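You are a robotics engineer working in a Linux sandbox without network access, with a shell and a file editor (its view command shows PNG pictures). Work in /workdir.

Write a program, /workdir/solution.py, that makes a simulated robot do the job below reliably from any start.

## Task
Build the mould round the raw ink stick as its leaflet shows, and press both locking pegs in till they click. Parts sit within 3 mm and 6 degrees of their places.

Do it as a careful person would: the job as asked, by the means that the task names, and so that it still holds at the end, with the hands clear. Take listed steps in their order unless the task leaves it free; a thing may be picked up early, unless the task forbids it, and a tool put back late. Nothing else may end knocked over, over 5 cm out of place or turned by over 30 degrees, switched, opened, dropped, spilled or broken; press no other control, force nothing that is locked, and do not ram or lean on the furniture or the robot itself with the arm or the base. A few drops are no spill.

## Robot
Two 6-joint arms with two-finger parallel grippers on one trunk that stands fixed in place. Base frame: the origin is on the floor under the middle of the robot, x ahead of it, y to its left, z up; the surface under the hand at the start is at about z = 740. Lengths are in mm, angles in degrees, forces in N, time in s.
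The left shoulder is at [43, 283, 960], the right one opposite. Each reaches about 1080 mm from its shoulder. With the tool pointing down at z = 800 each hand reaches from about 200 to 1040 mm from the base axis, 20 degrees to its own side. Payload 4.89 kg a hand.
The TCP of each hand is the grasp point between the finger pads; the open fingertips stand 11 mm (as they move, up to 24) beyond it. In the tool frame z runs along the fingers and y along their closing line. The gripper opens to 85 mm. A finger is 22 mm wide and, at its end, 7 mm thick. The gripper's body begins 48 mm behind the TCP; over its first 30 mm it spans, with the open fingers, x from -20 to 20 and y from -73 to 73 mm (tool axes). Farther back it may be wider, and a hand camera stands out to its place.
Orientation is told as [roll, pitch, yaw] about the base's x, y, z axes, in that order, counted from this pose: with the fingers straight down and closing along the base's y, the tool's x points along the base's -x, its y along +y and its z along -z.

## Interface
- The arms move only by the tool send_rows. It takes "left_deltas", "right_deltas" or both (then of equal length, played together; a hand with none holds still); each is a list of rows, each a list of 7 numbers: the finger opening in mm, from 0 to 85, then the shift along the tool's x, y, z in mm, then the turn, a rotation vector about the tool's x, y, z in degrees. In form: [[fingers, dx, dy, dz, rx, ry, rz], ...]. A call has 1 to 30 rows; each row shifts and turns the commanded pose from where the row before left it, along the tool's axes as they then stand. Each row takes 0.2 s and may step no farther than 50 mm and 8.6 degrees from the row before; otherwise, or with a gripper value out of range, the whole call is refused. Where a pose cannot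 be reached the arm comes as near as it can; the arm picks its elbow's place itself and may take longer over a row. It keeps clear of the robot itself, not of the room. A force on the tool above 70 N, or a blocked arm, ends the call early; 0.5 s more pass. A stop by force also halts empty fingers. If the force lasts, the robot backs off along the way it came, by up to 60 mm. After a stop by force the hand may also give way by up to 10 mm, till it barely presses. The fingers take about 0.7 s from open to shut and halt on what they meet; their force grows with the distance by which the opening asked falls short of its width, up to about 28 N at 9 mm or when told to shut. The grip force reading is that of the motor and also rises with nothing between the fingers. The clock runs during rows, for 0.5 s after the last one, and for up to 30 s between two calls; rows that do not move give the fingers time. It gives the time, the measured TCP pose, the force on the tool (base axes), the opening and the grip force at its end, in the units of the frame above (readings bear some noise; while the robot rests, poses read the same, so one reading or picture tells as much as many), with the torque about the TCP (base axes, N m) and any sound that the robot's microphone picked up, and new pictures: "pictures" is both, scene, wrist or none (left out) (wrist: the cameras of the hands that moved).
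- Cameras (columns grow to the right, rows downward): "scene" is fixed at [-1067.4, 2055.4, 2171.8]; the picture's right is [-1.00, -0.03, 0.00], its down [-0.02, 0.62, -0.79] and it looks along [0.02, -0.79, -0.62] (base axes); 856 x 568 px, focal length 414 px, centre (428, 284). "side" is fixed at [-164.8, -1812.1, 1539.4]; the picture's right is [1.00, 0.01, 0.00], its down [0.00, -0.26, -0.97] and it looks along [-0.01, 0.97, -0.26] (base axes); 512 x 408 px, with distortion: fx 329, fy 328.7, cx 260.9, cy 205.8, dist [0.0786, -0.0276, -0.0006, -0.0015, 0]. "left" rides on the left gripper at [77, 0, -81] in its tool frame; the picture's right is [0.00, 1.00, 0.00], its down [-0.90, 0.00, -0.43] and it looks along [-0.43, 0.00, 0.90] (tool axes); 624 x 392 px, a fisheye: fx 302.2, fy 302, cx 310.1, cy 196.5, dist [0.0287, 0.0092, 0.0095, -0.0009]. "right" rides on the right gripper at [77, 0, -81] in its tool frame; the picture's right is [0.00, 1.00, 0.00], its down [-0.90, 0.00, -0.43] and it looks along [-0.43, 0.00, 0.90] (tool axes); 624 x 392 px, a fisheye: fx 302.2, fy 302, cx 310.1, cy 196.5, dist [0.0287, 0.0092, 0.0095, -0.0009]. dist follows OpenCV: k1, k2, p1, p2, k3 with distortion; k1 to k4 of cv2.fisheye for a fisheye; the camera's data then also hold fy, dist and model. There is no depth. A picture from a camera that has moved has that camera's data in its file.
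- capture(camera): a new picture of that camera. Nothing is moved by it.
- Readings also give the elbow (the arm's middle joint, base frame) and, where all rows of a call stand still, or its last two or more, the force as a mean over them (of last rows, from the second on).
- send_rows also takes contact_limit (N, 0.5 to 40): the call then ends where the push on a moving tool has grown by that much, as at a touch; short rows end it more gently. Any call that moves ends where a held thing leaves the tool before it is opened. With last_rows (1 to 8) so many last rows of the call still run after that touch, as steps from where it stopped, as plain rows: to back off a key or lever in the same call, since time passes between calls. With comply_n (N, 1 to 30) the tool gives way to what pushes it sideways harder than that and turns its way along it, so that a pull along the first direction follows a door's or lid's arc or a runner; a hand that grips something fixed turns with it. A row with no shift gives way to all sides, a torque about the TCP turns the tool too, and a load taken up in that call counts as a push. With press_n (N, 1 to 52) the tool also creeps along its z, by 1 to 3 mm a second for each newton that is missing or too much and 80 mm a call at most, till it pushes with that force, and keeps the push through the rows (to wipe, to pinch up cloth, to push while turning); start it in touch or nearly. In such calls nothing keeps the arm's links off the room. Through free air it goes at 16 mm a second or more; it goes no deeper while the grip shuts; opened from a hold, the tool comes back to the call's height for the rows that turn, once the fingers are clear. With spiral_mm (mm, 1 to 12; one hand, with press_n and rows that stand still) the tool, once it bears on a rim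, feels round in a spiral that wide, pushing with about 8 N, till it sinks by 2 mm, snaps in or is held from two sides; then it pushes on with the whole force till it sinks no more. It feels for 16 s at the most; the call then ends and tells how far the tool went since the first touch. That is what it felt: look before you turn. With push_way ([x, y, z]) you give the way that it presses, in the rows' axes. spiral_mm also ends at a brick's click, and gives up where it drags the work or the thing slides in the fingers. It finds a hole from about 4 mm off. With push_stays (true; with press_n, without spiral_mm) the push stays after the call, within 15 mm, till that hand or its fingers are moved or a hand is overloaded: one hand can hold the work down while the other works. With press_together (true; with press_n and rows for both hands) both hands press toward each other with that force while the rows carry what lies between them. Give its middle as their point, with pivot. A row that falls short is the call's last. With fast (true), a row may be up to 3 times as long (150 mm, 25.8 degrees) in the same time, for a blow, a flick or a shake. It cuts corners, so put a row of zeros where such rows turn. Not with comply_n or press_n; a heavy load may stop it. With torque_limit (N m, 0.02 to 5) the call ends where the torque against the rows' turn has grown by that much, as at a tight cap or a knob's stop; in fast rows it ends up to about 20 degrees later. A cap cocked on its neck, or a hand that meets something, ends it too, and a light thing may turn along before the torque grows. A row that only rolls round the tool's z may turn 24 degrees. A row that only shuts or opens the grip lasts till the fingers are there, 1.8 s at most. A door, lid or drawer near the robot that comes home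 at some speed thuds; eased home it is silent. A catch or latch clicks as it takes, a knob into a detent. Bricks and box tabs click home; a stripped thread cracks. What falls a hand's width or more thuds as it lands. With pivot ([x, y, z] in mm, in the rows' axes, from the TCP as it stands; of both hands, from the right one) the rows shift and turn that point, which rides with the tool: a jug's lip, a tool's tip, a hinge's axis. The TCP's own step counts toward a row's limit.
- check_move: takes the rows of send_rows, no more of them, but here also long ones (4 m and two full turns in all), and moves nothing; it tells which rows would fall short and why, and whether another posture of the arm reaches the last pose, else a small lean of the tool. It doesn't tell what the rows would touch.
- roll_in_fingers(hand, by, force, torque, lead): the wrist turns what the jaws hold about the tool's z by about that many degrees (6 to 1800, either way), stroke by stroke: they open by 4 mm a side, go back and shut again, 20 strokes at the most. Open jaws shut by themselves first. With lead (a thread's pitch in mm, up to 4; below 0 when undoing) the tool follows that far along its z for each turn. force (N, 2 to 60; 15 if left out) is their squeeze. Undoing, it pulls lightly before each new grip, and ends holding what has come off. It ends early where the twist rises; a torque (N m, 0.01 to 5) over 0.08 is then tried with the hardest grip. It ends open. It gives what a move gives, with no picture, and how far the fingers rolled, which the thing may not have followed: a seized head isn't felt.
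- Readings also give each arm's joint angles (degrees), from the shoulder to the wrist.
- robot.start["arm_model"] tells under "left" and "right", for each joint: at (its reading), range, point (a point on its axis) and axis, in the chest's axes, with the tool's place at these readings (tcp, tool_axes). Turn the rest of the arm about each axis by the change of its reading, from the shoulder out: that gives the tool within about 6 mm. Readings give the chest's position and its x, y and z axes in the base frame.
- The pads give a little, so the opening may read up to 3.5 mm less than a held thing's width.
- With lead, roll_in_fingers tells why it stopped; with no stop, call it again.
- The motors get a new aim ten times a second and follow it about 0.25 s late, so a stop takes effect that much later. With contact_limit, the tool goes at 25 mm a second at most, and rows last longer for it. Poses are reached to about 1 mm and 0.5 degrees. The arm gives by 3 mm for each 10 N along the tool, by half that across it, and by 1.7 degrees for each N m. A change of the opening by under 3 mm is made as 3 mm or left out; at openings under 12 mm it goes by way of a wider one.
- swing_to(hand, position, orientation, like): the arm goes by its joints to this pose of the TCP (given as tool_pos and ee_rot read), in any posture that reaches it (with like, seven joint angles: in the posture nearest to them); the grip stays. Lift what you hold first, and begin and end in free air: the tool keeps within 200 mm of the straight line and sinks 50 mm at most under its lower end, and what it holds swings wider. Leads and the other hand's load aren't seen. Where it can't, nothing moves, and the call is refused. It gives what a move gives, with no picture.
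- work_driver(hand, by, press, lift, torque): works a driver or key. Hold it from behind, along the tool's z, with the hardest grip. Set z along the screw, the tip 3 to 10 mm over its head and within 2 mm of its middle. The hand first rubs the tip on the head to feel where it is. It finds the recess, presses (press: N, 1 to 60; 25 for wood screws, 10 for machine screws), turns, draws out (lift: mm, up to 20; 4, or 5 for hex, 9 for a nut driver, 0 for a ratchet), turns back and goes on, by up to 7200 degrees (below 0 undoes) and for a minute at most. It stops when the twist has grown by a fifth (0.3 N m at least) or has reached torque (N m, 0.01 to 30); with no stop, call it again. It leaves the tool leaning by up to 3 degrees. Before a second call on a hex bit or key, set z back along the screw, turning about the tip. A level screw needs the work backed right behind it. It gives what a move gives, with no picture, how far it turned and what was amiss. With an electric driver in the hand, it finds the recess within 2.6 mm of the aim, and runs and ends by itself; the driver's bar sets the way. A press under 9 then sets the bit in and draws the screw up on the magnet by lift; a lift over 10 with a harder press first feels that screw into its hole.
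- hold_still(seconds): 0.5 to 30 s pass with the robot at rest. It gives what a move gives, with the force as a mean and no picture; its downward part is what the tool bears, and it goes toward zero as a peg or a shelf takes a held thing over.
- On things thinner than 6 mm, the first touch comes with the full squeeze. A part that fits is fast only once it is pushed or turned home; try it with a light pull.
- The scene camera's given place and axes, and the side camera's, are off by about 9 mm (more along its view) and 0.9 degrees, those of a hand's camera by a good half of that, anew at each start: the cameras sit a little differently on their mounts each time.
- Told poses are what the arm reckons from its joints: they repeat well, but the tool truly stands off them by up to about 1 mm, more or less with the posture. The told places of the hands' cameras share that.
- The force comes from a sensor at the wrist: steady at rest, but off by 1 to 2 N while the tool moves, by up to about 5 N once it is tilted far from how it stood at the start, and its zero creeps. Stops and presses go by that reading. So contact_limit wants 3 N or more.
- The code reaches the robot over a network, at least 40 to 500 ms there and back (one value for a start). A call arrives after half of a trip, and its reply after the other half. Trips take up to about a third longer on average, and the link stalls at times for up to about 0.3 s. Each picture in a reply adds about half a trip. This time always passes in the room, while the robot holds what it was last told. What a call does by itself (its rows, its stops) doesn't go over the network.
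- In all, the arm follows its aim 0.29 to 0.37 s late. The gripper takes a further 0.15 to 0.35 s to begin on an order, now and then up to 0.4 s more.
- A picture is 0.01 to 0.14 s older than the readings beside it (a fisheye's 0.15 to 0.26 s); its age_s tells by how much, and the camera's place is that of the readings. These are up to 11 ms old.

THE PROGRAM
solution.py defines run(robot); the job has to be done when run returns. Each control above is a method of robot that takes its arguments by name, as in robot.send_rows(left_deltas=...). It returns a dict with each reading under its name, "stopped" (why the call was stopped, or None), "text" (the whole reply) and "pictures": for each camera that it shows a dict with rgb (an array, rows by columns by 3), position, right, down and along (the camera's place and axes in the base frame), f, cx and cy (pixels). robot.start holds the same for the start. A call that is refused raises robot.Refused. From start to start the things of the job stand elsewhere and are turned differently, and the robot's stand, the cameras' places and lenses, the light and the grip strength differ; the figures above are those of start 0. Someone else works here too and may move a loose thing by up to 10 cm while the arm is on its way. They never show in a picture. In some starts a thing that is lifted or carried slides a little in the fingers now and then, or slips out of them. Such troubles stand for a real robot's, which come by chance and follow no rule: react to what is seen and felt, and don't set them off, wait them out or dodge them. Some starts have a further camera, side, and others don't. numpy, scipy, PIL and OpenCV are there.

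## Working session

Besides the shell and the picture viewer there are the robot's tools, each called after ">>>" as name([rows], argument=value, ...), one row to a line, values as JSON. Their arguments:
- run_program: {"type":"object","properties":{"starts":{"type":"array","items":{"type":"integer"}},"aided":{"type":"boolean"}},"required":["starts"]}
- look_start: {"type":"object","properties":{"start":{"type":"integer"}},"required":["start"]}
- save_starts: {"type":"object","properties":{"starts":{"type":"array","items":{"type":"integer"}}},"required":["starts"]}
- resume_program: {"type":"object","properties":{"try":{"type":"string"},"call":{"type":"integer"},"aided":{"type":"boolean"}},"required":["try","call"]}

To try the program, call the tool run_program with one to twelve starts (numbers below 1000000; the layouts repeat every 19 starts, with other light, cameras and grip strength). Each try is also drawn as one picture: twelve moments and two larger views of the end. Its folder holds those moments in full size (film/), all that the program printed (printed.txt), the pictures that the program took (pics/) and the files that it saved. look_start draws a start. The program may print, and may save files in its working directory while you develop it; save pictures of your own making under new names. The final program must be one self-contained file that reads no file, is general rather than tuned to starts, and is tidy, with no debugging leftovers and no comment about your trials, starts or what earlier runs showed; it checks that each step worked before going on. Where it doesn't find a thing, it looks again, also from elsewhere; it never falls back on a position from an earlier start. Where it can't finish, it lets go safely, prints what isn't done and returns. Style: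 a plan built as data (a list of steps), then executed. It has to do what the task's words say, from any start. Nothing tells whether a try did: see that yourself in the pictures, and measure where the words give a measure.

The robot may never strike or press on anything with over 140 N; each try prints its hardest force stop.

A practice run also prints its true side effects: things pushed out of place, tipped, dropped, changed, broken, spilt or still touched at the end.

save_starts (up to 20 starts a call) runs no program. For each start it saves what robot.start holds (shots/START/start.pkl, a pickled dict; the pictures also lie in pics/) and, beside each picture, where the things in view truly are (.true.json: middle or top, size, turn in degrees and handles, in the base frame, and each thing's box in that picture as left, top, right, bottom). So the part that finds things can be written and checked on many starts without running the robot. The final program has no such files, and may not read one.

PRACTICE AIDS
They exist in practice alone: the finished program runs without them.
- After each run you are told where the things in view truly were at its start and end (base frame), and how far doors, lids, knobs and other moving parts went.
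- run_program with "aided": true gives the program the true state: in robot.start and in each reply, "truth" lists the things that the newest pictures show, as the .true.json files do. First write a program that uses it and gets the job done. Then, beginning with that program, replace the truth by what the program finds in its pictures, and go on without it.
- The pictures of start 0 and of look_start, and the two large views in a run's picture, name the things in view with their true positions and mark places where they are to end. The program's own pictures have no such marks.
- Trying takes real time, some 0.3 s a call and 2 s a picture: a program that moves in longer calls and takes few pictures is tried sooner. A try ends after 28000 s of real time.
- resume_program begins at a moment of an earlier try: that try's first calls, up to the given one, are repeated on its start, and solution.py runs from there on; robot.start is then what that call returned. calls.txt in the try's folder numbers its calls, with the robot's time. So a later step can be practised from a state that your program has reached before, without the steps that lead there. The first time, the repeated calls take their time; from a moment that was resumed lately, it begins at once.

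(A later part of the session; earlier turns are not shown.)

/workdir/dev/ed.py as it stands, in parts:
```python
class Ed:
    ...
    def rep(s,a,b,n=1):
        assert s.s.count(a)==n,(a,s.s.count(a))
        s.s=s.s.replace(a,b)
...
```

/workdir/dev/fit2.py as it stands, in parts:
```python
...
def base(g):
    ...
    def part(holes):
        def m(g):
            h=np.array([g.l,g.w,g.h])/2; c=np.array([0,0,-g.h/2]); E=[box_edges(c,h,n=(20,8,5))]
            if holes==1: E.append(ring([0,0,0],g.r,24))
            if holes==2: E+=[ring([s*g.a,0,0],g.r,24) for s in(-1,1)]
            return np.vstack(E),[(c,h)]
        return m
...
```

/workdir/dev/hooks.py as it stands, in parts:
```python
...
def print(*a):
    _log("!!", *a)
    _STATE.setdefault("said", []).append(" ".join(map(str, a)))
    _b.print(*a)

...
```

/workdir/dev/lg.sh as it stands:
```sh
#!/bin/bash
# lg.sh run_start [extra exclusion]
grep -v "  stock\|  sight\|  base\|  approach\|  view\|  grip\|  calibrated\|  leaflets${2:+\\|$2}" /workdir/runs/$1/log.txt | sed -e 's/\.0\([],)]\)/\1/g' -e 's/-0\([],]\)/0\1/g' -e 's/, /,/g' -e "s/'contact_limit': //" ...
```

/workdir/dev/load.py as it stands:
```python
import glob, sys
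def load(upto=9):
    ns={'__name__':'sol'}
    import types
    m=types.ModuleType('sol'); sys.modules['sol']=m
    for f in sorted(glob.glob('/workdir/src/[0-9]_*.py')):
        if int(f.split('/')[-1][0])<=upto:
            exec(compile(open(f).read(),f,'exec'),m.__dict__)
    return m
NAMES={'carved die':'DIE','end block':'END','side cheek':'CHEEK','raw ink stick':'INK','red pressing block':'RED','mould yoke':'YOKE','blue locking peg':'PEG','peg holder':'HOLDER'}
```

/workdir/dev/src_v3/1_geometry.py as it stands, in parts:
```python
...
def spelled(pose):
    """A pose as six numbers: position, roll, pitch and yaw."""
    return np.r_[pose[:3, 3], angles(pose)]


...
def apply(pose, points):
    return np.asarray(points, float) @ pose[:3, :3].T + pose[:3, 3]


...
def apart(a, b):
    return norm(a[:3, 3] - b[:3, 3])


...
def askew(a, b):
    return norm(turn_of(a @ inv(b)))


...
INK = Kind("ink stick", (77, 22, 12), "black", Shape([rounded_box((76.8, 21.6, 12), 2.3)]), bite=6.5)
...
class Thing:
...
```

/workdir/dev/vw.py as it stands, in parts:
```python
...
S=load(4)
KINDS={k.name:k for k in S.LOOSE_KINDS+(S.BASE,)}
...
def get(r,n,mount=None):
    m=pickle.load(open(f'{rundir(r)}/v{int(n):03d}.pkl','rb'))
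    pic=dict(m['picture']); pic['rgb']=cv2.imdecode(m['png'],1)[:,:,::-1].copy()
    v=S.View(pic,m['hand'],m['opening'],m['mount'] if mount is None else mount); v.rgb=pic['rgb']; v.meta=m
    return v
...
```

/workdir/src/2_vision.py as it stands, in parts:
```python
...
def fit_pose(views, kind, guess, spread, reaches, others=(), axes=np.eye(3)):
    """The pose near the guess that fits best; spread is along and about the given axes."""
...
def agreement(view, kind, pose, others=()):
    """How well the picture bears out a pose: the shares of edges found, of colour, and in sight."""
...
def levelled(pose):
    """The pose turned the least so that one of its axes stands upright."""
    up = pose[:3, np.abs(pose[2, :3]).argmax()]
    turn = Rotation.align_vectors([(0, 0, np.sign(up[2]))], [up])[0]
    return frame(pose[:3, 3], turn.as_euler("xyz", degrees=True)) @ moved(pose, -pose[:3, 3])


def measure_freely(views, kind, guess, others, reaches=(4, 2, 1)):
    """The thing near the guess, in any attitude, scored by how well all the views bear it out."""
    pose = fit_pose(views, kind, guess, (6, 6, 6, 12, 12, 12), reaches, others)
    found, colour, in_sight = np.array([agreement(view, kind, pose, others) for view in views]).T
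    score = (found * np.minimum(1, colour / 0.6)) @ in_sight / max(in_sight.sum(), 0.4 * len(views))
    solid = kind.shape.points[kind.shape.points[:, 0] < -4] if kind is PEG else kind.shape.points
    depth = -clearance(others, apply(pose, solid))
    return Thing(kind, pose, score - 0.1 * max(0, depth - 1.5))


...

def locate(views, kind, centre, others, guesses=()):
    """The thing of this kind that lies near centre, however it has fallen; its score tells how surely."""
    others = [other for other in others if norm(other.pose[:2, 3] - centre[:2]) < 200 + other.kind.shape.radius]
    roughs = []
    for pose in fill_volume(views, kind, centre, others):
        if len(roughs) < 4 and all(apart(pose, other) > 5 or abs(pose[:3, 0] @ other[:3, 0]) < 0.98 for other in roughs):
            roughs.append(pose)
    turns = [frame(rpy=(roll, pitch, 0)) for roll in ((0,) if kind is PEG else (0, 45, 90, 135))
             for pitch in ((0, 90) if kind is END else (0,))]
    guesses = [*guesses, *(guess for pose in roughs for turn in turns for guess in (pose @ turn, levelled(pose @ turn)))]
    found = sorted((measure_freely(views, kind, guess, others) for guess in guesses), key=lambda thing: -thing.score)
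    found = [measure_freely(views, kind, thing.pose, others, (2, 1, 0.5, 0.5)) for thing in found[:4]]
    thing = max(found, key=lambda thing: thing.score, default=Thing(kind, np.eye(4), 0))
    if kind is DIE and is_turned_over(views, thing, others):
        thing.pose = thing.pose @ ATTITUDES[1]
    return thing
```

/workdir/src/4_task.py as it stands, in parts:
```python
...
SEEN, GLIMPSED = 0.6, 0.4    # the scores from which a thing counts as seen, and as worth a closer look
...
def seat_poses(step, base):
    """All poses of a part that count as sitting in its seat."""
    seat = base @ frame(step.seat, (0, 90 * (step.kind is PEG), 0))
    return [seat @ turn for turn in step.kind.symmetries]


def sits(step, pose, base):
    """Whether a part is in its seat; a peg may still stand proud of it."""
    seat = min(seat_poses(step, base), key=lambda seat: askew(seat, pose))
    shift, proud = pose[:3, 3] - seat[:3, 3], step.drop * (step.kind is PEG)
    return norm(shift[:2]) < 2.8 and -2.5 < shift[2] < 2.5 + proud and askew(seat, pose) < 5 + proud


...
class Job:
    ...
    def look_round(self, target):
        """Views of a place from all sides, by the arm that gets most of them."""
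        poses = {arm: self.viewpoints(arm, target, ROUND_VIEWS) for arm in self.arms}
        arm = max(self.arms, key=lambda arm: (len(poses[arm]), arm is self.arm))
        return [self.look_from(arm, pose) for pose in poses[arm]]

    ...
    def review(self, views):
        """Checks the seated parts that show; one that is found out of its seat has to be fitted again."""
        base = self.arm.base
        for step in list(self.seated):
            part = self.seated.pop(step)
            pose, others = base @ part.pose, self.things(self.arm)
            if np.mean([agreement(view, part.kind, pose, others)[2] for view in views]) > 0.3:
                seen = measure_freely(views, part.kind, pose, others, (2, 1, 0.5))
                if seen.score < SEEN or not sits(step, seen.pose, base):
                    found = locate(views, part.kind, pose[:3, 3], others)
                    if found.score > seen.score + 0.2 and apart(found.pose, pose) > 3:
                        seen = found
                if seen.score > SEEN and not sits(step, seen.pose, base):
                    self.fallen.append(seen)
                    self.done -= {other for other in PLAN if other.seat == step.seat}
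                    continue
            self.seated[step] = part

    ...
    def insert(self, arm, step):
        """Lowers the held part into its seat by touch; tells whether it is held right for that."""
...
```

```bash
cd /workdir && dev/lg.sh 015_start114 | grep -n "ink" | head -30 | cut -c1-220; grep -n "fit \[put in the ink" -A32 runs/015_start114/log.txt | head -75 | grep -v stock | cut -c1-200
```

```text
88:> fit [put in the ink stick]
89:> take [right,ink stick:1.00@[570.3,161.1,745.9,0,0,92.2],grasp(w22.0 m0 c0 [0,0,23.4,0,0,180])]
90:  measure take ink stick:1.00@[570.1,161,745.9,0,0,92.2] from [570.3,161.1,745.9,0,0,92.2]
93:  held ink stick:1.00@[-0.2,0.7,-24,0,0,-180]
94:  taken ink stick:1.00@[-0.2,0.7,-24,0,0,-180]
95:> line_up [right,put in the ink stick,[0,0]]
97:  held ink stick:1.00@[-0.1,0.8,-24.1,0,0,-179.9]
99:  held ink stick:1.00@[-0.2,0.9,-24.1,0,0,-180]
101:  measure fit ink stick:0.44@[747.8,48.1,777.7,-0.1,-0.6,86.9] from [748.5,48.8,777.6,-0.1,-0.1,89.8]
107:  reed ink stick:0.73@[749.4,49.6,777.1,-9.1,0.1,90.2] from [748.6,48.7,777.7,-0.1,-0.1,89.9]
108:  located ink stick:0.64@[747.8,48.9,785.3,-174.2,0.3,-90] in [70,71,72,73,74] (5s) TRUE []
109:!! put in the ink stick: the ink stick did not stay in its seat
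110:> recover [put in the ink stick]
111:> hunt [ink stick:1.00@[731.6,80.3,883.1,0,-15.1,-110.2]]
112:  located ink stick:0.43@[746.9,47.7,784.6,32.2,-0.1,89.8] in [75,76,77,78,79] (4s) TRUE []
113:> note [ink stick:0.43@[746.9,47.7,784.6,32.2,-0.1,89.8]]
119:> fit [put in the ink stick]
120:> take [right,ink stick:0.43@[746.9,47.7,784.6,32.2,-0.1,89.8],grasp(w77.0 m1 c26 [0,9.8,14,0,-25,-90])]
121:  measure take ink stick:0.47@[748.8,47.5,784.6,32.2,-0.1,89.9] from [746.9,47.7,784.6,32.2,-0.1,89.8]
123:!! put in the ink stick: the fingers missed the ink stick
124:> recover [put in the ink stick]
125:> hunt [ink stick:0.43@[746.9,47.7,784.6,32.2,-0.1,89.8]]
126:  located ink stick:0.17@[747.7,45.9,779.3,-4.1,-3.6,94.2] in [81,82,83,84,85] (3s) TRUE []
132:> fit [put in the ink stick]
133:!! put in the ink stick: the fingers cannot get at the ink stick
134:> recover [put in the ink stick]
135:> hunt [ink stick:0.73@[749.4,49.6,777.1,-9.1,0.1,90.2]]
136:  located ink stick:0.72@[750,46.2,782.5,48.8,0.1,89.9] in [86,87,88,89,90] (4s) TRUE []
137:> note [ink stick:0.72@[750,46.2,782.5,48.8,0.1,89.9]]
143:> fit [put in the ink stick]
204:> fit [put in the ink stick]
205-  view64 t=500.7 right [568.6, 162.1, 884.8, 0.2, -0.0, -87.6] open 85.0
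207-> take [right, ink stick:1.00@[570.3, 161.1, 745.9, -0.0, -0.0, 92.2], grasp(w22.0 m0 c0 [0.0, 0.0, 23.4, 0.0, -0.0, 180.0])]
208-  view65 t=505.5 right [570.5, 160.8, 798.9, 0.1, -0.1, -87.6] open 31.2
209-  measure take ink stick:1.00@[570.1, 161.0, 745.9, -0.0, 0.0, 92.2] from [570.3, 161.1, 745.9, -0.0, -0.0, 92.2]
210-  send t=511.3 {'contact_limit': 7} -> None [] at [570.5, 160.8, 769.7, 0.1, -0.1, -87.6] aimz 769.1 F [0.2, 0.4, 0.6] open 31.2
211-  grip 0.0 -> 21.4 force 35.3
212-  view66 t=516.0 right [570.0, 160.6, 788.9, 0.1, -0.1, -87.6] open 21.4
213-  hyp ['1.00 [-0.2, 0.7, -24.0, 0.0, 0.0, -180.0]', '0.88 [-0.1, 0.7, -24.2, 0.0, 0.1, -179.9]', '0.75 [0.3, 0.7, -24.9, 0.0, 1.1, -179.9]']
214-  held ink stick:1.00@[-0.2, 0.7, -24.0, 0.0, 0.0, -180.0]
215-  taken ink stick:1.00@[-0.2, 0.7, -24.0, 0.0, 0.0, -180.0]
216-> line_up [right, put in the ink stick, [0.0, 0.0]]
217-  view67 t=522.2 right [748.0, 48.4, 839.7, -0.2, -0.0, -90.0] open 21.4
218-  hyp ['0.93 [-0.1, 0.8, -24.1, 0.0, 0.0, -179.9]', '0.81 [0.1, 0.7, -24.5, 0.0, 0.0, -179.9]', '0.68 [0.1, 0.7, -24.6, 0.0, 0.3, -179.9]']
219-  held ink stick:1.00@[-0.1, 0.8, -24.1, 0.0, 0.0, -179.9]
220-  base [-0.1, 0.0, -0.0, 0.0, -0.0, -0.0]
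221-  approach miss [0.0, 0.1, 0.4, -0.3, -0.1, 0.2]
222-  view68 t=525.6 right [747.9, 48.4, 823.1, -0.2, -0.0, -90.0] open 21.4
223-  hyp ['0.73 [-0.2, 0.9, -24.1, 0.0, 0.0, -180.0]', '0.63 [-0.4, 1.0, -23.8, 0.0, 0.0, -180.0]', '0.44 [-0.2, 1.1, -22.0, 0.0, 6.6, -179.9]']
224-  held ink stick:1.00@[-0.2, 0.9, -24.1, 0.0, 0.0, -180.0]
225-  base [0.1, -0.1, -0.0, 0.0, 0.0, -0.0]
226-  send t=529.6 {'contact_limit': 10} -> None [] at [748.3, 48.5, 812.3, -0.1, -0.0, -90.0] aimz 812.3 F [0.0, 0.3, 0.5] open 21.4
227-  grip 29.4 -> 29.6 force 0.0
228-  view69 t=534.5 right [747.9, 48.4, 859.4, -0.2, -0.0, -90.0] open 29.6
229-  base [0.1, 0.1, -0.1, 0.0, -0.0, -0.1]
230-  measure fit ink stick:0.44@[747.8, 48.1, 777.7, -0.1, -0.6, 86.9] from [748.5, 48.8, 777.6, -0.1, -0.1, 89.8]
231-  view70 t=540.5 right [730.6, 23.1, 914.6, 0.1, 20.1, -0.1] open 85.0
232-  view71 t=547.0 right [768.7, -8.1, 883.4, 0.0, -15.1, 110.0] open 85.0
233-  view72 t=552.8 right [687.1, 13.3, 877.7, 0.2, -20.0, 29.9] open 85.0
234-  view73 t=557.9 right [687.6, 83.9, 878.0, 0.1, -20.0, -29.9] open 85.0
235-  view74 t=563.7 right [731.6, 80.3, 883.1, -0.0, -15.1, -110.2] open 85.0
236-> review [[view70, view71, view72, view73, view74]]
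--
259:> fit [put in the ink stick]
260-> take [right, ink stick:0.43@[746.9, 47.7, 784.6, 32.2, -0.1, 89.8], grasp(w77.0 m1 c26 [0.0, 9.8, 14.0, 0.0, -25.0, -90.0])]
261-  view80 t=612.4 right [746.4, 47.4, 832.4, -0.1, 7.2, -0.3] open 85.0
262-  measure take ink stick:0.47@[748.8, 47.5, 784.6, 32.2, -0.1, 89.9] from [746.9, 47.7, 784.6, 32.2, -0.1, 89.8]
263-  send t=618.4 {'contact_limit': 7} -> None [] at [748.7, 48.0, 801.7, -0.1, 7.2, -0.3] aimz 801.7 F [0.5, 0.8, 0.8] open 85.0
264-  grip 0.0 -> 0.0 force 24.6
265-!! put in the ink stick: the fingers missed the ink stick
266-> recover [put in the ink stick]
267-  grip 8.0 -> 8.2 force 0.1
268-> hunt [ink stick:0.43@[746.9, 47.7, 784.6, 32.2, -0.1, 89.8]]
269-  view81 t=629.6 right [729.5, 22.4, 916.0, 0.0, 19.8, -0.1] open 85.0
270-  view82 t=636.2 right [767.2, -8.7, 883.7, 0.1, -14.8, 110.1] open 85.0
271-  view83 t=641.9 right [685.8, 12.1, 877.7, 0.1, -20.0, 30.0] open 85.0
272-  view84 t=647.0 right [685.9, 83.5, 877.9, 0.0, -20.1, -29.9] open 85.0
273-  view85 t=652.7 right [730.5, 78.7, 884.0, -0.2, -15.0, -110.0] open 85.0
275-  located ink stick:0.17@[747.7, 45.9, 779.3, -4.1, -3.6, 94.2] in [view81, view82, view83, view84, view85] (3s) TRUE []
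276-> review [[view81, view82, view83, view84, view85]]
277-  reviewed end block:0.74@[749.8, -4.5, 773.7, -4.0, 0.2, 90.2] from [748.6, -4.3, 773.6, -0.1, -0.1, 89.9]
278-  reviewed end block:0.73@[749.4, 101.4, 774.2, -4.0, 0.1, 89.3] from [748.7, 101.7, 773.8, -0.1, -0.1, 89.9]
279-  reviewed side cheek:0.95@[769.4, 49.0, 774.0, 0.4, -0.1, 89.7] from [769.5, 48.7, 773.7, -0.1, -0.1, 89.9]
280-  reviewed side cheek:0.92@[727.6, 49.3, 773.9, -0.0, -0.1, 89.9] from [727.7, 48.8, 773.7, -0.1, -0.1, 89.9]
281:> fit [put in the ink stick]
282-!! put in the ink stick: the fingers cannot get at the ink stick
283-> recover [put in the ink stick]
284-> hunt [ink stick:0.73@[749.4, 49.6, 777.1, -9.1, 0.1, 90.2]]
285-  view86 t=668.2 right [731.5, 24.8, 915.8, 0.0, 19.7, -0.1] open 85.0
286-  view87 t=674.9 right [770.0, -6.8, 884.2, -0.2, -14.7, 110.0] open 85.0
287-  view88 t=680.6 right [688.3, 14.5, 878.0, 0.1, -20.0, 30.1] open 85.0
288-  view89 t=685.7 right [687.8, 84.8, 877.9, -0.4, -19.9, -30.1] open 85.0
289-  view90 t=691.5 right [733.3, 80.8, 883.6, -0.1, -15.0, -110.0] open 85.0
291-  located ink stick:0.72@[750.0, 46.2, 782.5, 48.8, 0.1, 89.9] in [view86, view87, view88, view89, view90] (4s) TRUE []
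292-> note [ink stick:0.72@[750.0, 46.2, 782.5, 48.8, 0.1, 89.9]]
293-> review [[view86, view87, view88, view89, view90]]
294-  reviewed end block:0.78@[749.7, -4.5, 773.9, -3.9, 0.4, 90.0] from [748.6, -4.3, 773.6, -0.1, -0.1, 89.9]
295-  reviewed end block:0.76@[749.3, 101.5, 774.3, -3.4, -0.6, 89.5] from [748.7, 101.7, 773.8, -0.1, -0.1, 89.9]
296-  reviewed side cheek:0.95@[769.3, 48.9, 774.2, 0.5, -0.0, 89.7] from [769.5, 48.7, 773.7, -0.1, -0.1, 89.9]
297-  reviewed side cheek:0.91@[727.7, 49.3, 774.1, -0.2, -0.1, 89.9] from [727.7, 48.8, 773.7, -0.1, -0.1, 89.9]
298:> fit [put in the ink stick]
299-> take [right, ink stick:0.72@[750.0, 46.2, 782.5, 48.8, 0.1, 89.9], grasp(w77.0 m1 c33 [0.0, 11.8, 13.8, 0.0, 45.0, 90.0])]
```

```bash
cd /workdir && python3 dev/vw.py 015_start114 rawc 69 70 71 72 73 74 && cp view/v.png view/v1.png && python3 dev/vw.py 015_start114 raw 70 71 72 73
```

```text
(no output)
```

View /workdir/view/v1.png

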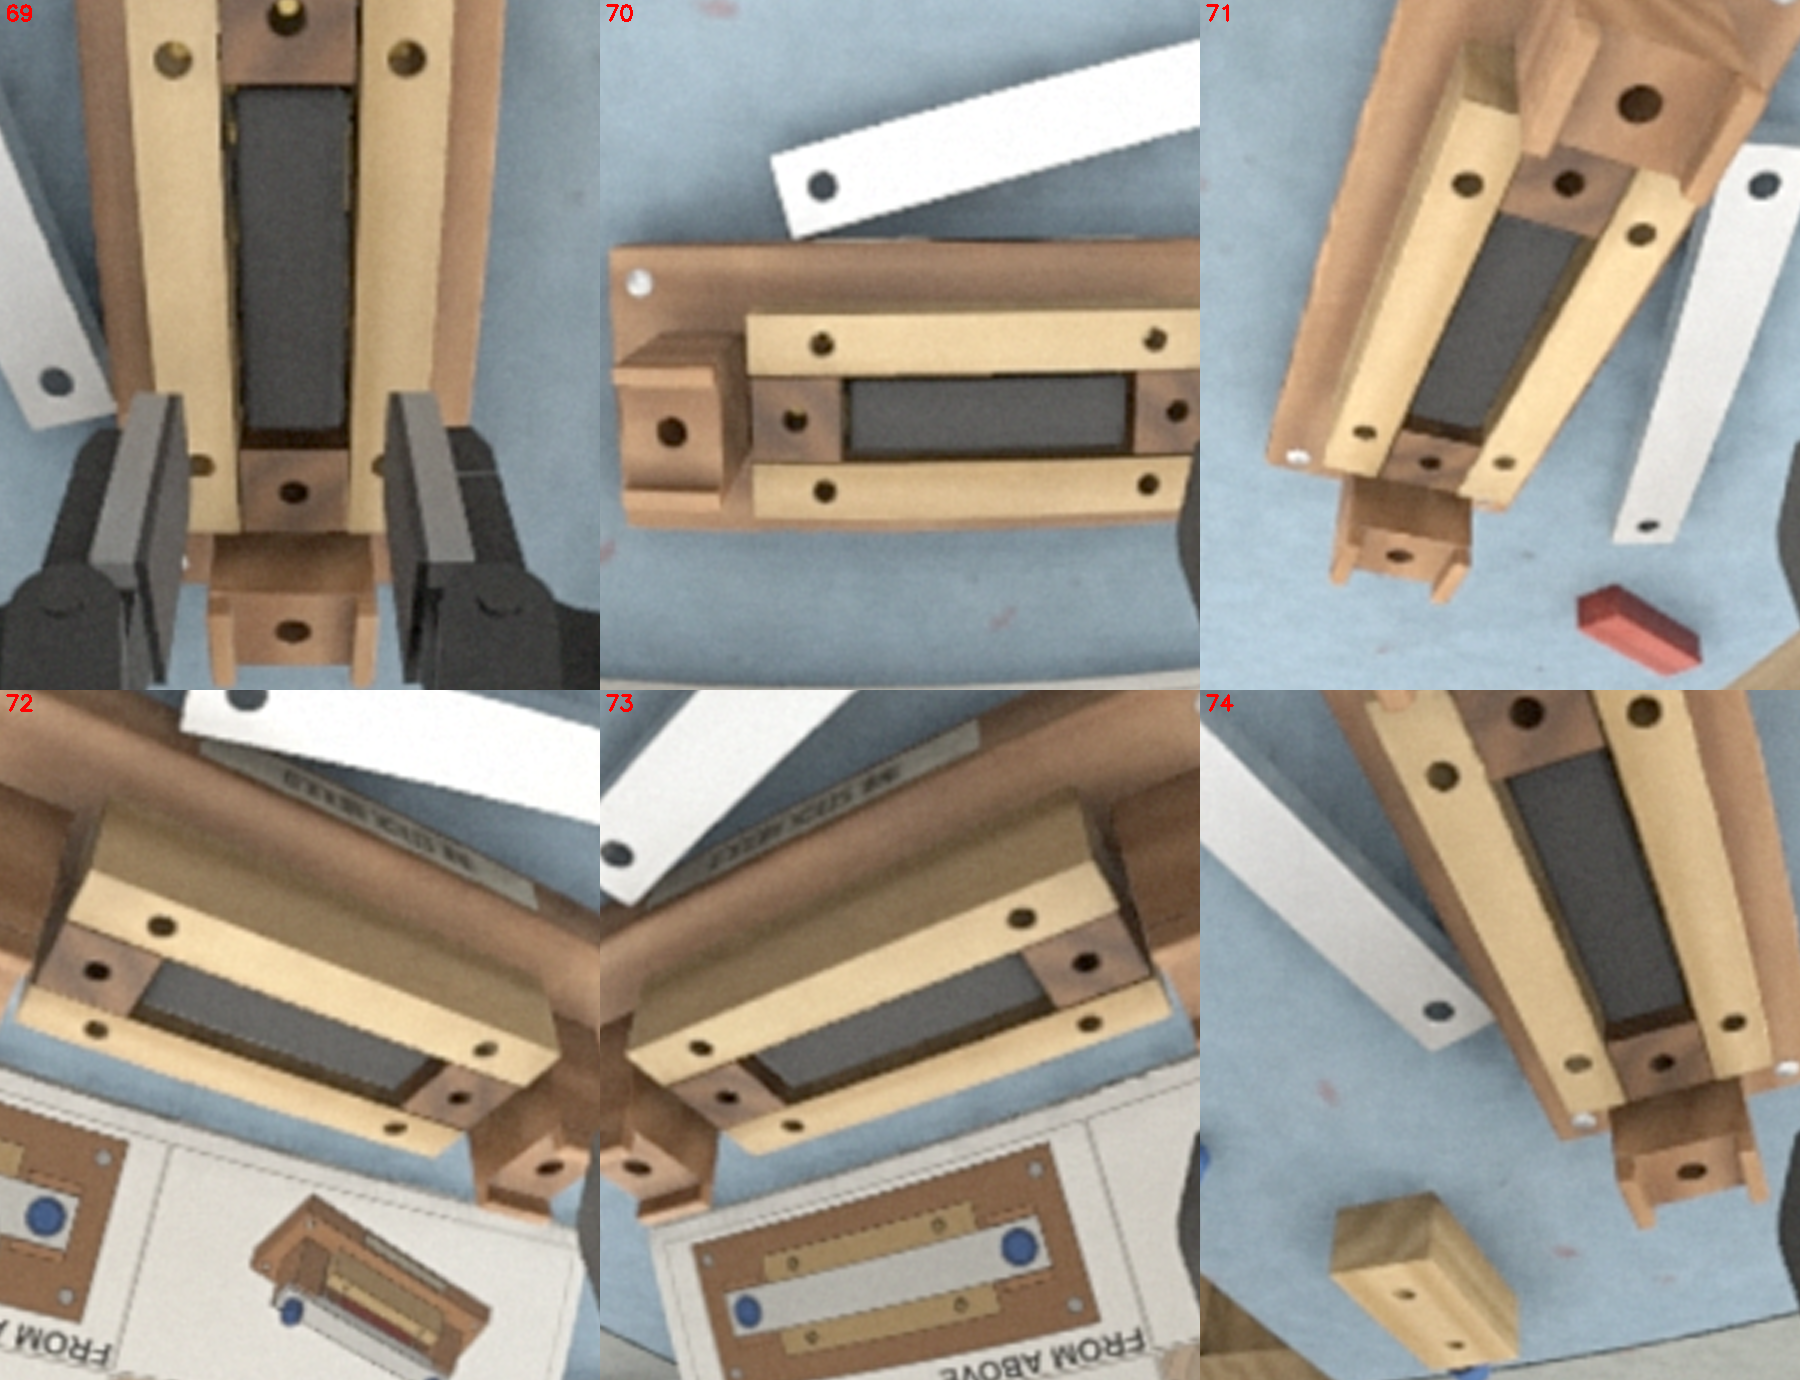

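```bash
cd /workdir && cat > dev/t_review.py <<'E'
import sys; sys.path.insert(0,'/workdir/dev')
from vw import *
import os,re
def rings():
    for d in sorted(glob.glob('/workdir/runs/0*')):
        run=os.path.basename(d)
        if int(run[:3])<int(sys.argv[1]) or not os.path.exists(d+'/log.txt'): continue
        for l in open(d+'/log.txt'):
            if l.startswith('> review'): yield run,[int(x) for x in re.findall(r'view(\d+)',l[9:])]
if __name__=='__main__':
  for run,ns in rings():
    if len(ns)<3: continue
    vs=[get(run,n) for n in ns]; m=vs[-1].meta; base=m['base']
    parts=[S.Thing(KINDS[n],base@p) for n,p in m['seated']]
    rest=[S.Thing(S.BASE,base),S.Thing(S.PINS,base)]
    out=[]
    for p in parts:
        others=rest+[q for q in parts if q is not p]
        if np.mean([S.agreement(v,p.kind,p.pose,others)[2] for v in vs])<=0.3: continue
        pose=S.fit_pose(vs,p.kind,p.pose,(0.3,0.3,0.3,0.2,0.2,0.3),(1.5,0.8,0.5),others)
        f,c,s=np.array([S.agreement(v,p.kind,pose,others) for v in vs]).T
        score=(f*np.minimum(1,c/0.6))@s/max(s.sum(),0.4*len(vs))
        out.append(f"{p.kind.name[:3]} {score:.2f}/c{c@s/s.sum():.2f}/s{s.mean():.1f}")
    print(run,ns[0],' '.join(out),flush=True)
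E
python3 dev/t_review.py 12 | cut -c1-200
```

```text
012_start101 74 sid 0.76/c0.85/s0.4 sid 0.69/c0.90/s0.7 yok 0.83/c0.69/s0.7 loc 0.85/c0.91/s0.5 loc 0.88/c0.86/s0.6
012_start103 48 end 0.63/c0.92/s0.7 end 0.64/c0.93/s0.6 sid 0.95/c0.81/s0.8 sid 0.89/c0.96/s0.8 ink 0.84/c0.93/s0.6
012_start103 79 sid 0.79/c0.83/s0.5 sid 0.63/c0.90/s0.7 yok 0.93/c0.67/s0.8 loc 0.96/c0.94/s0.6 loc 0.86/c0.92/s0.6
013_start104 29 car 0.94/c0.96/s0.9 end 0.73/c0.73/s0.8
013_start104 66 car 0.00/c0.00/s0.4 end 0.65/c0.85/s0.6 end 0.65/c0.80/s0.6 sid 0.93/c0.84/s0.8 sid 0.89/c0.76/s0.8
013_start104 109 sid 0.82/c0.81/s0.4 sid 0.74/c0.80/s0.8 yok 0.82/c0.61/s0.7 loc 0.94/c0.90/s0.6 loc 0.90/c0.89/s0.7
013_start105 50 end 0.61/c0.81/s0.6 end 0.62/c0.73/s0.7 sid 0.95/c0.77/s0.8 sid 0.88/c0.85/s0.8 ink 0.57/c0.88/s0.6
013_start105 75 sid 0.78/c0.91/s0.4 sid 0.71/c0.88/s0.7 yok 0.87/c0.64/s0.8 loc 0.90/c0.93/s0.6 loc 0.95/c0.90/s0.6
013_start106 50 end 0.62/c0.82/s0.6 end 0.61/c0.80/s0.6 sid 0.95/c0.90/s0.8 sid 0.87/c0.68/s0.8 ink 0.65/c0.89/s0.6
013_start106 65 sid 0.85/c0.79/s0.5 sid 0.58/c0.74/s0.7 yok 0.75/c0.56/s0.9
013_start106 70 sid 0.85/c0.84/s0.5 sid 0.74/c0.77/s0.5 yok 0.79/c0.57/s0.9
013_start107 33 car 0.87/c0.98/s0.8 end 0.70/c0.70/s0.8 end 0.61/c0.71/s0.8
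013_start107 79 sid 0.85/c0.77/s0.5 sid 0.70/c0.85/s0.6 yok 0.76/c0.55/s0.8 loc 0.94/c0.92/s0.6 loc 0.98/c0.91/s0.6
013_start108 21 
013_start108 33 car 0.89/c0.99/s0.9 end 0.70/c0.73/s0.8
013_start108 43 car 0.92/c0.99/s0.8 end 0.67/c0.72/s0.8 end 0.70/c0.75/s0.8
013_start108 69 end 0.67/c0.87/s0.7 end 0.67/c0.82/s0.7 sid 0.96/c0.78/s0.8 sid 0.88/c0.92/s0.8 ink 0.67/c0.91/s0.6
013_start108 89 end 0.76/c0.95/s0.6 end 0.70/c0.98/s0.3 sid 0.63/c0.45/s0.5 sid 0.91/c0.90/s0.8 ink 0.73/c0.85/s0.4
013_start108 130 sid 0.82/c0.80/s0.5 sid 0.68/c0.77/s0.7 yok 0.79/c0.56/s0.8 loc 0.93/c0.90/s0.6
013_start108 145 sid 0.68/c0.74/s0.5 sid 0.77/c0.83/s0.6 yok 0.81/c0.74/s0.9 loc 0.88/c0.92/s0.6
013_start108 165 sid 0.81/c0.84/s0.9 yok 0.95/c0.80/s0.6
013_start108 192 sid 0.81/c0.80/s0.4 sid 0.68/c0.81/s0.7 yok 0.80/c0.57/s0.8 loc 0.96/c0.89/s0.6
013_start108 207 sid 0.77/c0.78/s0.5 sid 0.72/c0.84/s0.6 yok 0.81/c0.75/s0.9 loc 0.90/c0.90/s0.6
013_start108 227 sid 0.81/c0.84/s0.9 yok 0.95/c0.80/s0.6
013_start108 254 sid 0.85/c0.80/s0.5 sid 0.70/c0.81/s0.7 yok 0.79/c0.56/s0.8 loc 0.90/c0.90/s0.6
013_start108 269 sid 0.64/c0.75/s0.5 sid 0.77/c0.84/s0.6 yok 0.80/c0.75/s0.9 loc 0.91/c0.93/s0.6
013_start108 289 sid 0.80/c0.84/s0.9 yok 0.95/c0.79/s0.6
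013_start109 33 car 0.90/c1.00/s0.8 end 0.63/c0.67/s0.8 end 0.65/c0.70/s0.8
013_start109 77 sid 0.82/c0.82/s0.5 sid 0.68/c0.91/s0.7 yok 0.78/c0.56/s0.8 loc 0.99/c0.92/s0.6 loc 1.00/c0.91/s0.6
013_start110 29 car 0.94/c0.96/s0.9 end 0.74/c0.75/s0.8
013_start110 95 sid 0.78/c0.88/s0.5 sid 0.64/c0.88/s0.7 yok 0.95/c0.69/s0.8 loc 0.92/c0.94/s0.6 loc 0.93/c0.92/s0.6
013_start111 34 car 0.96/c0.97/s0.8 end 0.70/c0.73/s0.8 end 0.73/c0.70/s0.8
013_start111 62 end 0.64/c0.83/s0.6 end 0.67/c0.85/s0.7 sid 0.98/c0.91/s0.8 sid 0.89/c0.75/s0.8 ink 0.78/c0.93/s0.6
013_start111 90 sid 0.83/c0.85/s0.5 sid 0.65/c0.83/s0.7 yok 0.78/c0.57/s0.8 loc 0.96/c0.90/s0.6 loc 0.92/c0.88/s0.6
014_start1 45 
014_start3 43 
014_start3 50 
014_start3 59 
015_start106 34 car 0.90/c1.00/s1.0
015_start106 43 car 0.94/c1.00/s1.0
015_start106 76 car 0.93/c0.81/s0.4 end 0.54/c0.75/s0.7 end 0.52/c0.69/s0.7 sid 0.61/c0.63/s0.8 sid 0.89/c0.68/s0.8
015_start106 102 sid 0.86/c0.69/s0.8 yok 0.95/c0.78/s0.7
015_start106 109 sid 0.85/c0.72/s0.8 yok 0.94/c0.78/s0.7
015_start106 130 sid 0.91/c0.78/s0.4 sid 0.54/c0.78/s0.7 yok 0.71/c0.52/s0.8 loc 0.93/c0.91/s0.6 loc 0.98/c0.91/s0.6
015_start112 91 sid 0.69/c0.85/s0.5 sid 0.66/c0.72/s0.6 yok 0.81/c0.76/s0.8 loc 0.97/c0.98/s0.6
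015_start112 95 sid 0.75/c0.85/s0.5 sid 0.66/c0.75/s0.6 yok 0.83/c0.76/s0.8 loc 0.96/c0.96/s0.6
015_start113 38 car 0.93/c0.98/s0.8 end 0.70/c0.73/s0.8 end 0.66/c0.73/s0.8
015_start113 96 sid 0.84/c0.86/s0.5 sid 0.67/c0.68/s0.6 yok 0.74/c0.55/s0.8 loc 0.87/c0.87/s0.6 loc 0.92/c0.85/s0.6
015_start114 33 car 0.92/c0.98/s0.9 end 0.71/c0.74/s0.8
015_start114 46 car 0.90/c0.97/s0.8 end 0.70/c0.75/s0.8 end 0.71/c0.73/s0.8
015_start114 70 end 0.76/c0.87/s0.6 end 0.80/c0.86/s0.6 sid 0.93/c0.71/s0.8 sid 0.91/c0.88/s0.9 ink 0.63/c0.93/s0.7
015_start114 75 car 0.00/c0.00/s0.4 end 0.73/c0.81/s0.7 end 0.73/c0.80/s0.6 sid 0.56/c0.43/s0.7 sid 0.87/c0.85/s0.9
015_start114 81 car 0.00/c0.00/s0.4 end 0.66/c0.82/s0.7 end 0.67/c0.83/s0.7 sid 0.90/c0.63/s0.8 sid 0.92/c0.85/s0.9
015_start114 86 car 0.00/c0.00/s0.4 end 0.65/c0.78/s0.7 end 0.67/c0.81/s0.6 sid 0.90/c0.64/s0.8 sid 0.90/c0.85/s0.9
015_start114 92 car 0.00/c0.00/s0.4 end 0.63/c0.79/s0.6 end 0.67/c0.81/s0.6 sid 0.89/c0.63/s0.8 sid 0.90/c0.85/s0.9
015_start114 98 car 0.00/c0.00/s0.4 end 0.60/c0.80/s0.6 end 0.61/c0.83/s0.7 sid 0.88/c0.63/s0.8 sid 0.92/c0.85/s0.9
015_start114 103 car 0.00/c0.00/s0.4 end 0.58/c0.78/s0.7 end 0.67/c0.83/s0.6 sid 0.89/c0.64/s0.8 sid 0.91/c0.86/s0.9
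015_start114 109 car 0.00/c0.00/s0.4 end 0.58/c0.79/s0.6 end 0.66/c0.78/s0.6 sid 0.88/c0.63/s0.8 sid 0.90/c0.86/s0.9
015_start114 115 car 0.00/c0.00/s0.4 end 0.62/c0.80/s0.7 end 0.71/c0.78/s0.7 sid 0.88/c0.63/s0.8 sid 0.90/c0.85/s0.9
015_start114 121 car 0.00/c0.00/s0.4 end 0.66/c0.80/s0.7 end 0.72/c0.80/s0.6 sid 0.90/c0.63/s0.8 sid 0.89/c0.86/s0.9
015_start115 44 car 0.92/c0.99/s0.8 end 0.73/c0.71/s0.8 end 0.69/c0.75/s0.8
015_start115 91 sid 0.79/c0.90/s0.5 sid 0.65/c0.84/s0.6 yok 0.80/c0.56/s0.8 loc 0.95/c0.95/s0.6 loc 0.97/c0.93/s0.6
015_start118 85 sid 0.78/c0.82/s0.5 sid 0.60/c0.87/s0.7 yok 0.93/c0.70/s0.8 loc 0.84/c0.91/s0.6 loc 0.83/c0.90/s0.7
```

```bash
cd /workdir && grep -h "measure fit" runs/01[2-5]*/log.txt | sed -e 's/  measure fit //' | python3 -c "
import sys,re,collections
import numpy as np
D=collections.defaultdict(list)
for l in sys.stdin:
    n=l.split(':')[0]; v=list(map(float,re.findall(r'-?\d+\.?\d*',l.split(':')[1])))
    D[n].append([v[0]]+list(np.array(v[1:7])-v[7:13]))
for n,r in D.items():
    r=np.array(r); print(n,len(r)); print('  score',np.sort(r[:,0]).round(2).tolist()); print('  dz',np.percentile(r[:,3],[0,10,50,90,100]).round(1),'dxy',np.percentile(np.hypot(r[:,1],r[:,2]),[0,10,50,90,100]).round(1))
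"; grep -h -A8 "> press" runs/015_start113/log.txt | cut -c1-200; dev/lg.sh 013_start104 | grep -B14 -A14 "located ink" | cut -c1-200
```

```text
carved die 18
  score [0.82, 0.82, 0.85, 0.85, 0.87, 0.87, 0.88, 0.88, 0.88, 0.88, 0.88, 0.88, 0.89, 0.9, 0.9, 0.91, 0.93, 0.94]
  dz [0.4 0.5 0.8 1.3 1.6] dxy [0.1 0.2 0.4 0.6 0.8]
end block 36
  score [0.42, 0.42, 0.43, 0.49, 0.51, 0.52, 0.56, 0.56, 0.57, 0.59, 0.59, 0.6, 0.61, 0.62, 0.64, 0.64, 0.66, 0.66, 0.66, 0.66, 0.66, 0.68, 0.7, 0.7, 0.7, 0.72, 0.74, 0.74, 0.74, 0.74, 0.74, 0.78, 0.81, 0.82, 0.83, 0.84]
  dz [-1.3 -0.8 -0.5 -0.3 -0.1] dxy [0.1 0.1 0.3 0.6 0.8]
side cheek 36
  score [0.92, 0.94, 0.97, 0.99, 0.99, 0.99, 0.99, 0.99, 1.0, 1.0, 1.0, 1.0, 1.0, 1.0, 1.0, 1.0, 1.0, 1.0, 1.0, 1.0, 1.0, 1.0, 1.0, 1.0, 1.0, 1.0, 1.0, 1.0, 1.0, 1.0, 1.0, 1.0, 1.0, 1.0, 1.0, 1.0]
  dz [-0.1  0.1  0.4  0.8  0.9] dxy [0.  0.1 0.4 0.5 0.7]
ink stick 16
  score [0.44, 0.51, 0.55, 0.57, 0.58, 0.59, 0.61, 0.62, 0.63, 0.65, 0.71, 0.8, 0.83, 0.9, 0.92, 0.94]
  dz [-1.1  0.   0.6  1.4  1.7] dxy [0.2 0.4 1.  2.2 2.3]
pressing block 15
  score [0.67, 0.68, 0.74, 0.76, 0.76, 0.76, 0.81, 0.81, 0.85, 0.87, 0.87, 0.88, 0.88, 0.89, 0.93]
  dz [-0.9  0.1  1.   1.8  2.1] dxy [0.4 0.6 1.1 1.3 1.5]
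yoke 15
  score [0.99, 0.99, 1.0, 1.0, 1.0, 1.0, 1.0, 1.0, 1.0, 1.0, 1.0, 1.0, 1.0, 1.0, 1.0]
  dz [-0.7 -0.7 -0.4 -0.2  0.1] dxy [0.1 0.1 0.3 0.6 0.9]
locking peg 26
  score [0.79, 0.8, 0.8, 0.82, 0.83, 0.83, 0.84, 0.84, 0.85, 0.85, 0.85, 0.85, 0.86, 0.87, 0.88, 0.89, 0.89, 0.89, 0.9, 0.91, 0.91, 0.91, 0.95, 0.95, 0.96, 0.97]
  dz [-0.2  0.2  0.6  1.8  2.3] dxy [0.1 0.2 0.3 0.6 0.9]
> press [press the first peg home]
  send t=643.3 {'contact_limit': 4} -> stopped in row 18 (left hand): the force on the tool changed by as muc [] at [697.1, -33.5, 867.0, 0.2, -0.2, 0.0] aimz 867.0 F [0.6, 0.4, 0.7] open 0.0
  send t=650.0 {'contact_limit': 38} -> None ['heard: snap'] at [697.6, -33.5, 856.4, 0.1, -0.6, 0.1] aimz 840.0 F [-3.6, 3.3, 31.7] open 0.0
> fit [stick the second peg in]
  view88 t=665.0 right [716.2, -138.7, 882.9, -0.4, 45.0, -86.6] open 85.1
  stock ['peg holder:1.00@[568.0, -148.0, 90.0]', 'locking peg:0.96@[717.0, -114.0, 94.0]']
> take [right, locking peg:0.96@[716.6, -113.6, 749.5, 0.0, -0.0, 94.5], grasp(w19 m0 c0 [-24.5, 0.0, 17.0, 0.0, 45.0, 180.0])]
  view89 t=669.4 right [717.1, -138.1, 795.1, -0.5, 45.0, -86.0] open 28.3
  measure take locking peg:0.79@[716.5, -113.7, 749.5, 0.0, -0.0, 95.1] from [716.6, -113.6, 749.5, 0.0, -0.0, 94.5]
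--
> press [press the second peg home]
  send t=726.2 {'contact_limit': 4} -> stopped in row 18 (right hand): the force on the tool changed by as mu [] at [698.4, 134.0, 866.9, 0.1, -0.2, -0.1] aimz 866.9 F [0.0, 0.8, 0.6] open 0.0
  send t=732.9 {'contact_limit': 38} -> None ['heard: snap'] at [698.4, 134.1, 856.6, 0.2, -0.5, -0.1] aimz 839.9 F [-6.0, -3.7, 29.7] open 0.0
> inspect [check the finished mould]
  view96 t=738.7 right [718.4, 51.0, 916.0, -0.2, 20.0, 0.0] open 85.1
  view97 t=744.8 right [719.3, -5.9, 884.0, -0.0, -14.9, 110.0] open 85.1
  view98 t=750.0 right [636.8, 14.5, 878.2, 0.1, -19.9, 30.1] open 85.1
  view99 t=754.7 right [637.3, 85.6, 878.0, -0.0, -19.7, -29.9] open 85.1
  view100 t=760.0 right [718.6, 107.0, 883.4, -0.1, -15.0, -109.7] open 85.1
  held side cheek:1.00@[-1,0.2,-27.1,0,0,179.9]
  hyp ['0.98 [-1.1,0.6,-27,0,0.2,180]','0.85 [-1.2,0.6,-26.7,0,0.2,180]','0.72 [-1.1,0.6,-26.8,0,0.3,180]']
  held side cheek:1.00@[-1.1,0.6,-27,0,0.2,180]
  send t=546.2 {10} -> None [] at [676.1,98.8,801.3,-0.3,0.1,-89.8] aimz 799.7 F [-0.4,1.7,5.8] open 16.0
  measure fit side cheek:1.00@[676.5,100.3,774.3,-0.1,0,90.2] from [676.8,100.2,774.1,0.1,-0.1,90.1]
> fit [put in the ink stick]
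> take [left,ink stick:1.00@[555.6,391.5,745.9,0,0,107.8],grasp(w22.0 m0 c0 [0,0,23.4,0,0,180])]
  measure take ink stick:1.00@[555.9,391,745.9,0,0,107.7] from [555.6,391.5,745.9,0,0,107.8]
  send t=568.7 {7} -> None [] at [556.4,391.3,769.3,-0.1,0.2,-72.2] aimz 769.2 F [0.3,0.1,0.4] open 31.1
  taken ink stick:1.00@[0.3,0,-23.5,0,0,180]
> line_up [left,put in the ink stick,[0,0]]
!! put in the ink stick: the ink stick slipped from the fingers
> recover [put in the ink stick]
> hunt [ink stick:1.00@[698.2,99.9,860.8,0,-0.2,90.2]]
  located ink stick:0.87@[697,100.6,779,3,-0.2,91.2] in [66,67,68,69,70] (3s) TRUE []
> note [ink stick:0.87@[697,100.6,779,3,-0.2,91.2]]
> re [[66,67,68,69,70]]
  reed end block:0.72@[698.2,47.9,774.3,-2.5,0.1,91.1] from [697.8,47.3,773.9,0.1,-0.1,90.1]
  reed end block:0.67@[698.2,153.4,774.3,-1.4,0.2,89.9] from [697.6,153.3,774.1,0.1,-0.1,90.1]
  reed side cheek:0.95@[718.5,100.7,774.3,0.1,0,90] from [718.6,100.4,774,0.1,-0.1,90.1]
  reed side cheek:0.91@[676.4,100.4,774.3,0.2,0,90.2] from [676.8,100.3,774,0.1,-0.1,90.1]
> fit [put in the ink stick]
  measure fit ink stick:0.80@[697.3,100.3,778.7,0,-0.3,91] from [697.8,100.3,778.1,0,-0.1,90.1]
> fit [put in the pressing block]
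> take [left,pressing block:0.94@[721.7,301.7,748.9,0,0,36.1],grasp(w24.0 m0 c0 [0,0,21.8,0,0,0])]
  measure take pressing block:0.95@[722,302.1,748.9,0,0,36.4] from [721.7,301.7,748.9,0,0,36.1]
  send t=639.1 {7} -> None [] at [721.6,301.5,771.6,0,0,36.1] aimz 770.6 F [0.2,1.4,0.4] open 33.3
  taken pressing block:1.00@[0.8,0,-22.7,0,0,0]
> line_up [left,put in the pressing block,[0,0]]
```

```bash
cd /workdir && python3 - <<'E'
import sys; sys.path.insert(0,'dev')
from ed import Ed
with Ed('src/2_vision.py') as rep:
    rep('''def measure_freely(views, kind, guess, others, reaches=(4, 2, 1)):
    """The thing near the guess, in any attitude, scored by how well all the views bear it out."""
    pose = fit_pose(views, kind, guess, (6, 6, 6, 12, 12, 12), reaches, others)''',
'''def measure_freely(views, kind, guess, others, reaches=(4, 2, 1), spread=(6, 6, 6, 12, 12, 12)):
    """The thing near the guess, in any attitude, scored by how well all the views bear it out."""
    pose = fit_pose(views, kind, guess, spread, reaches, others)''')
    rep('''def locate(views, kind, centre, others, guesses=()):
    """The thing of this kind that lies near centre, however it has fallen; its score tells how surely."""''',
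'''def locate(views, kind, centre, others, seats):
    """The thing of this kind near centre, in a seat or however it has fallen; its score tells how surely."""''')
    rep('''    guesses = [*guesses, *(guess for pose in roughs for turn in turns for guess in (pose @ turn, levelled(pose @ turn)))]
''','''    guesses = seats + [guess for pose in roughs for turn in turns for guess in (pose @ turn, levelled(pose @ turn))]
''')
    rep('''    thing = max(found, key=lambda thing: thing.score, default=Thing(kind, np.eye(4), 0))
''','''    for seat in seats:
        found.append(measure_freely(views, kind, seat, others, (1.5, 0.8, 0.5), (0.3, 0.3, 0.3, 0.2, 0.2, 0.3)))
        found[-1].score *= 1.35 if kind is INK else 1.03    # in the dark cavity, the ink stick's edges show badly
    thing = max(found, key=lambda thing: thing.score, default=Thing(kind, np.eye(4), 0))
''')
with Ed('src/4_task.py') as rep:
    rep('''    return norm(shift[:2]) < 2.8 and -2.5 < shift[2] < 2.5 + proud and askew(seat, pose) < 5 + proud
''','''    sway = norm(step.kind.shape.corners @ (pose - seat)[:3, :3].T, axis=1).max()
    return norm(shift[:2]) < 2.8 and -2.5 < shift[2] < 2.5 + proud and sway < 4 + proud / 5
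''')
    rep('''                    found = locate(views, part.kind, pose[:3, 3], others)
                    if found.score > seen.score + 0.2 and apart(found.pose, pose) > 3:
                        seen = found
''','''                    seen = locate(views, part.kind, pose[:3, 3], others, [pose])
''')
    rep('''        if seen.score < SEEN or not sits(step, seen.pose, base):
            self.review(self.look_round(arm.base[:3, 3]))''','''        if seen.score < GLIMPSED or not sits(step, seen.pose, base):
            self.review(self.look_round(arm.base[:3, 3]))''')
E
cat > dev/t_review2.py <<'E'
import sys; sys.path.insert(0,'/workdir/dev')
from t_review import *
fits=[s for s in S.PLAN if s.action=='fit']
for run,ns in rings():
    if len(ns)<3 or (run=='013_start108' and ns[0]>140) or (run=='015_start114' and ns[0]>86): continue
    vs=[get(run,n) for n in ns]; m=vs[-1].meta; base=m['base']
    parts=[S.Thing(KINDS[n],base@p) for n,p in m['seated']]
    rest=[S.Thing(S.BASE,base),S.Thing(S.PINS,base)]+[S.Thing(KINDS[n],p) for n,p in m['loose'] if n!='ink stick']
    out=[]
    for p in parts:
        others=rest+[q for q in parts if q is not p]
        if np.mean([S.agreement(v,p.kind,p.pose,others)[2] for v in vs])<=0.3: continue
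        step=min((s for s in fits if s.kind is p.kind),key=lambda s:np.linalg.norm(S.apply(base,s.seat)-p.pose[:3,3]))
        seen=S.measure_freely(vs,p.kind,p.pose,others,(2,1,0.5))
        if seen.score<S.SEEN or not S.sits(step,seen.pose,base) or p.kind is S.INK:
            f=S.locate(vs,p.kind,p.pose[:3,3],others,[p.pose])
            out.append(f"{p.kind.name[:3]} {seen.score:.2f}/{S.sits(step,seen.pose,base)}->{f.score:.2f}/{S.sits(step,f.pose,base)}"+(' UNSEAT '+str(S.spelled(np.linalg.inv(p.pose)@f.pose).round()) if f.score>S.SEEN and not S.sits(step,f.pose,base) else ''))
    if len(parts)==5 and parts[-1].kind is S.CHEEK:
        step=fits[5]; seat=S.seat_poses(step,base)[0]
        f=S.locate(vs,S.INK,seat[:3,3],rest+parts,[seat]); out.append(f"HUNT ink {f.score:.2f} {S.sits(step,f.pose,base)}")
    if out: print(run,ns[0],' '.join(out),flush=True)
E
python3 dev/t_review2.py 12 | cut -c1-200
```

```text
012_start103 48 ink 0.79/True->1.13/True
013_start104 66 car 0.00/True->0.00/False HUNT ink 1.14 True
013_start105 50 ink 0.58/True->0.77/True
013_start106 50 ink 0.68/True->0.88/True
013_start106 65 sid 0.58/True->0.60/True
013_start108 69 ink 0.75/True->0.91/True
013_start108 89 ink 0.78/True->0.98/True
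013_start111 62 ink 0.74/True->1.06/True
015_start106 76 end 0.57/True->0.57/True HUNT ink 0.50 False
015_start106 130 sid 0.53/True->0.56/True
015_start113 96 sid 0.52/True->0.69/True
015_start114 70 ink 0.73/True->0.85/True
015_start114 75 car 0.00/False->0.00/True sid 0.57/True->0.58/True HUNT ink 1.06 True
015_start114 81 car 0.00/False->0.00/True HUNT ink 0.91 True
015_start114 86 car 0.00/False->0.00/True HUNT ink 1.07 True
```

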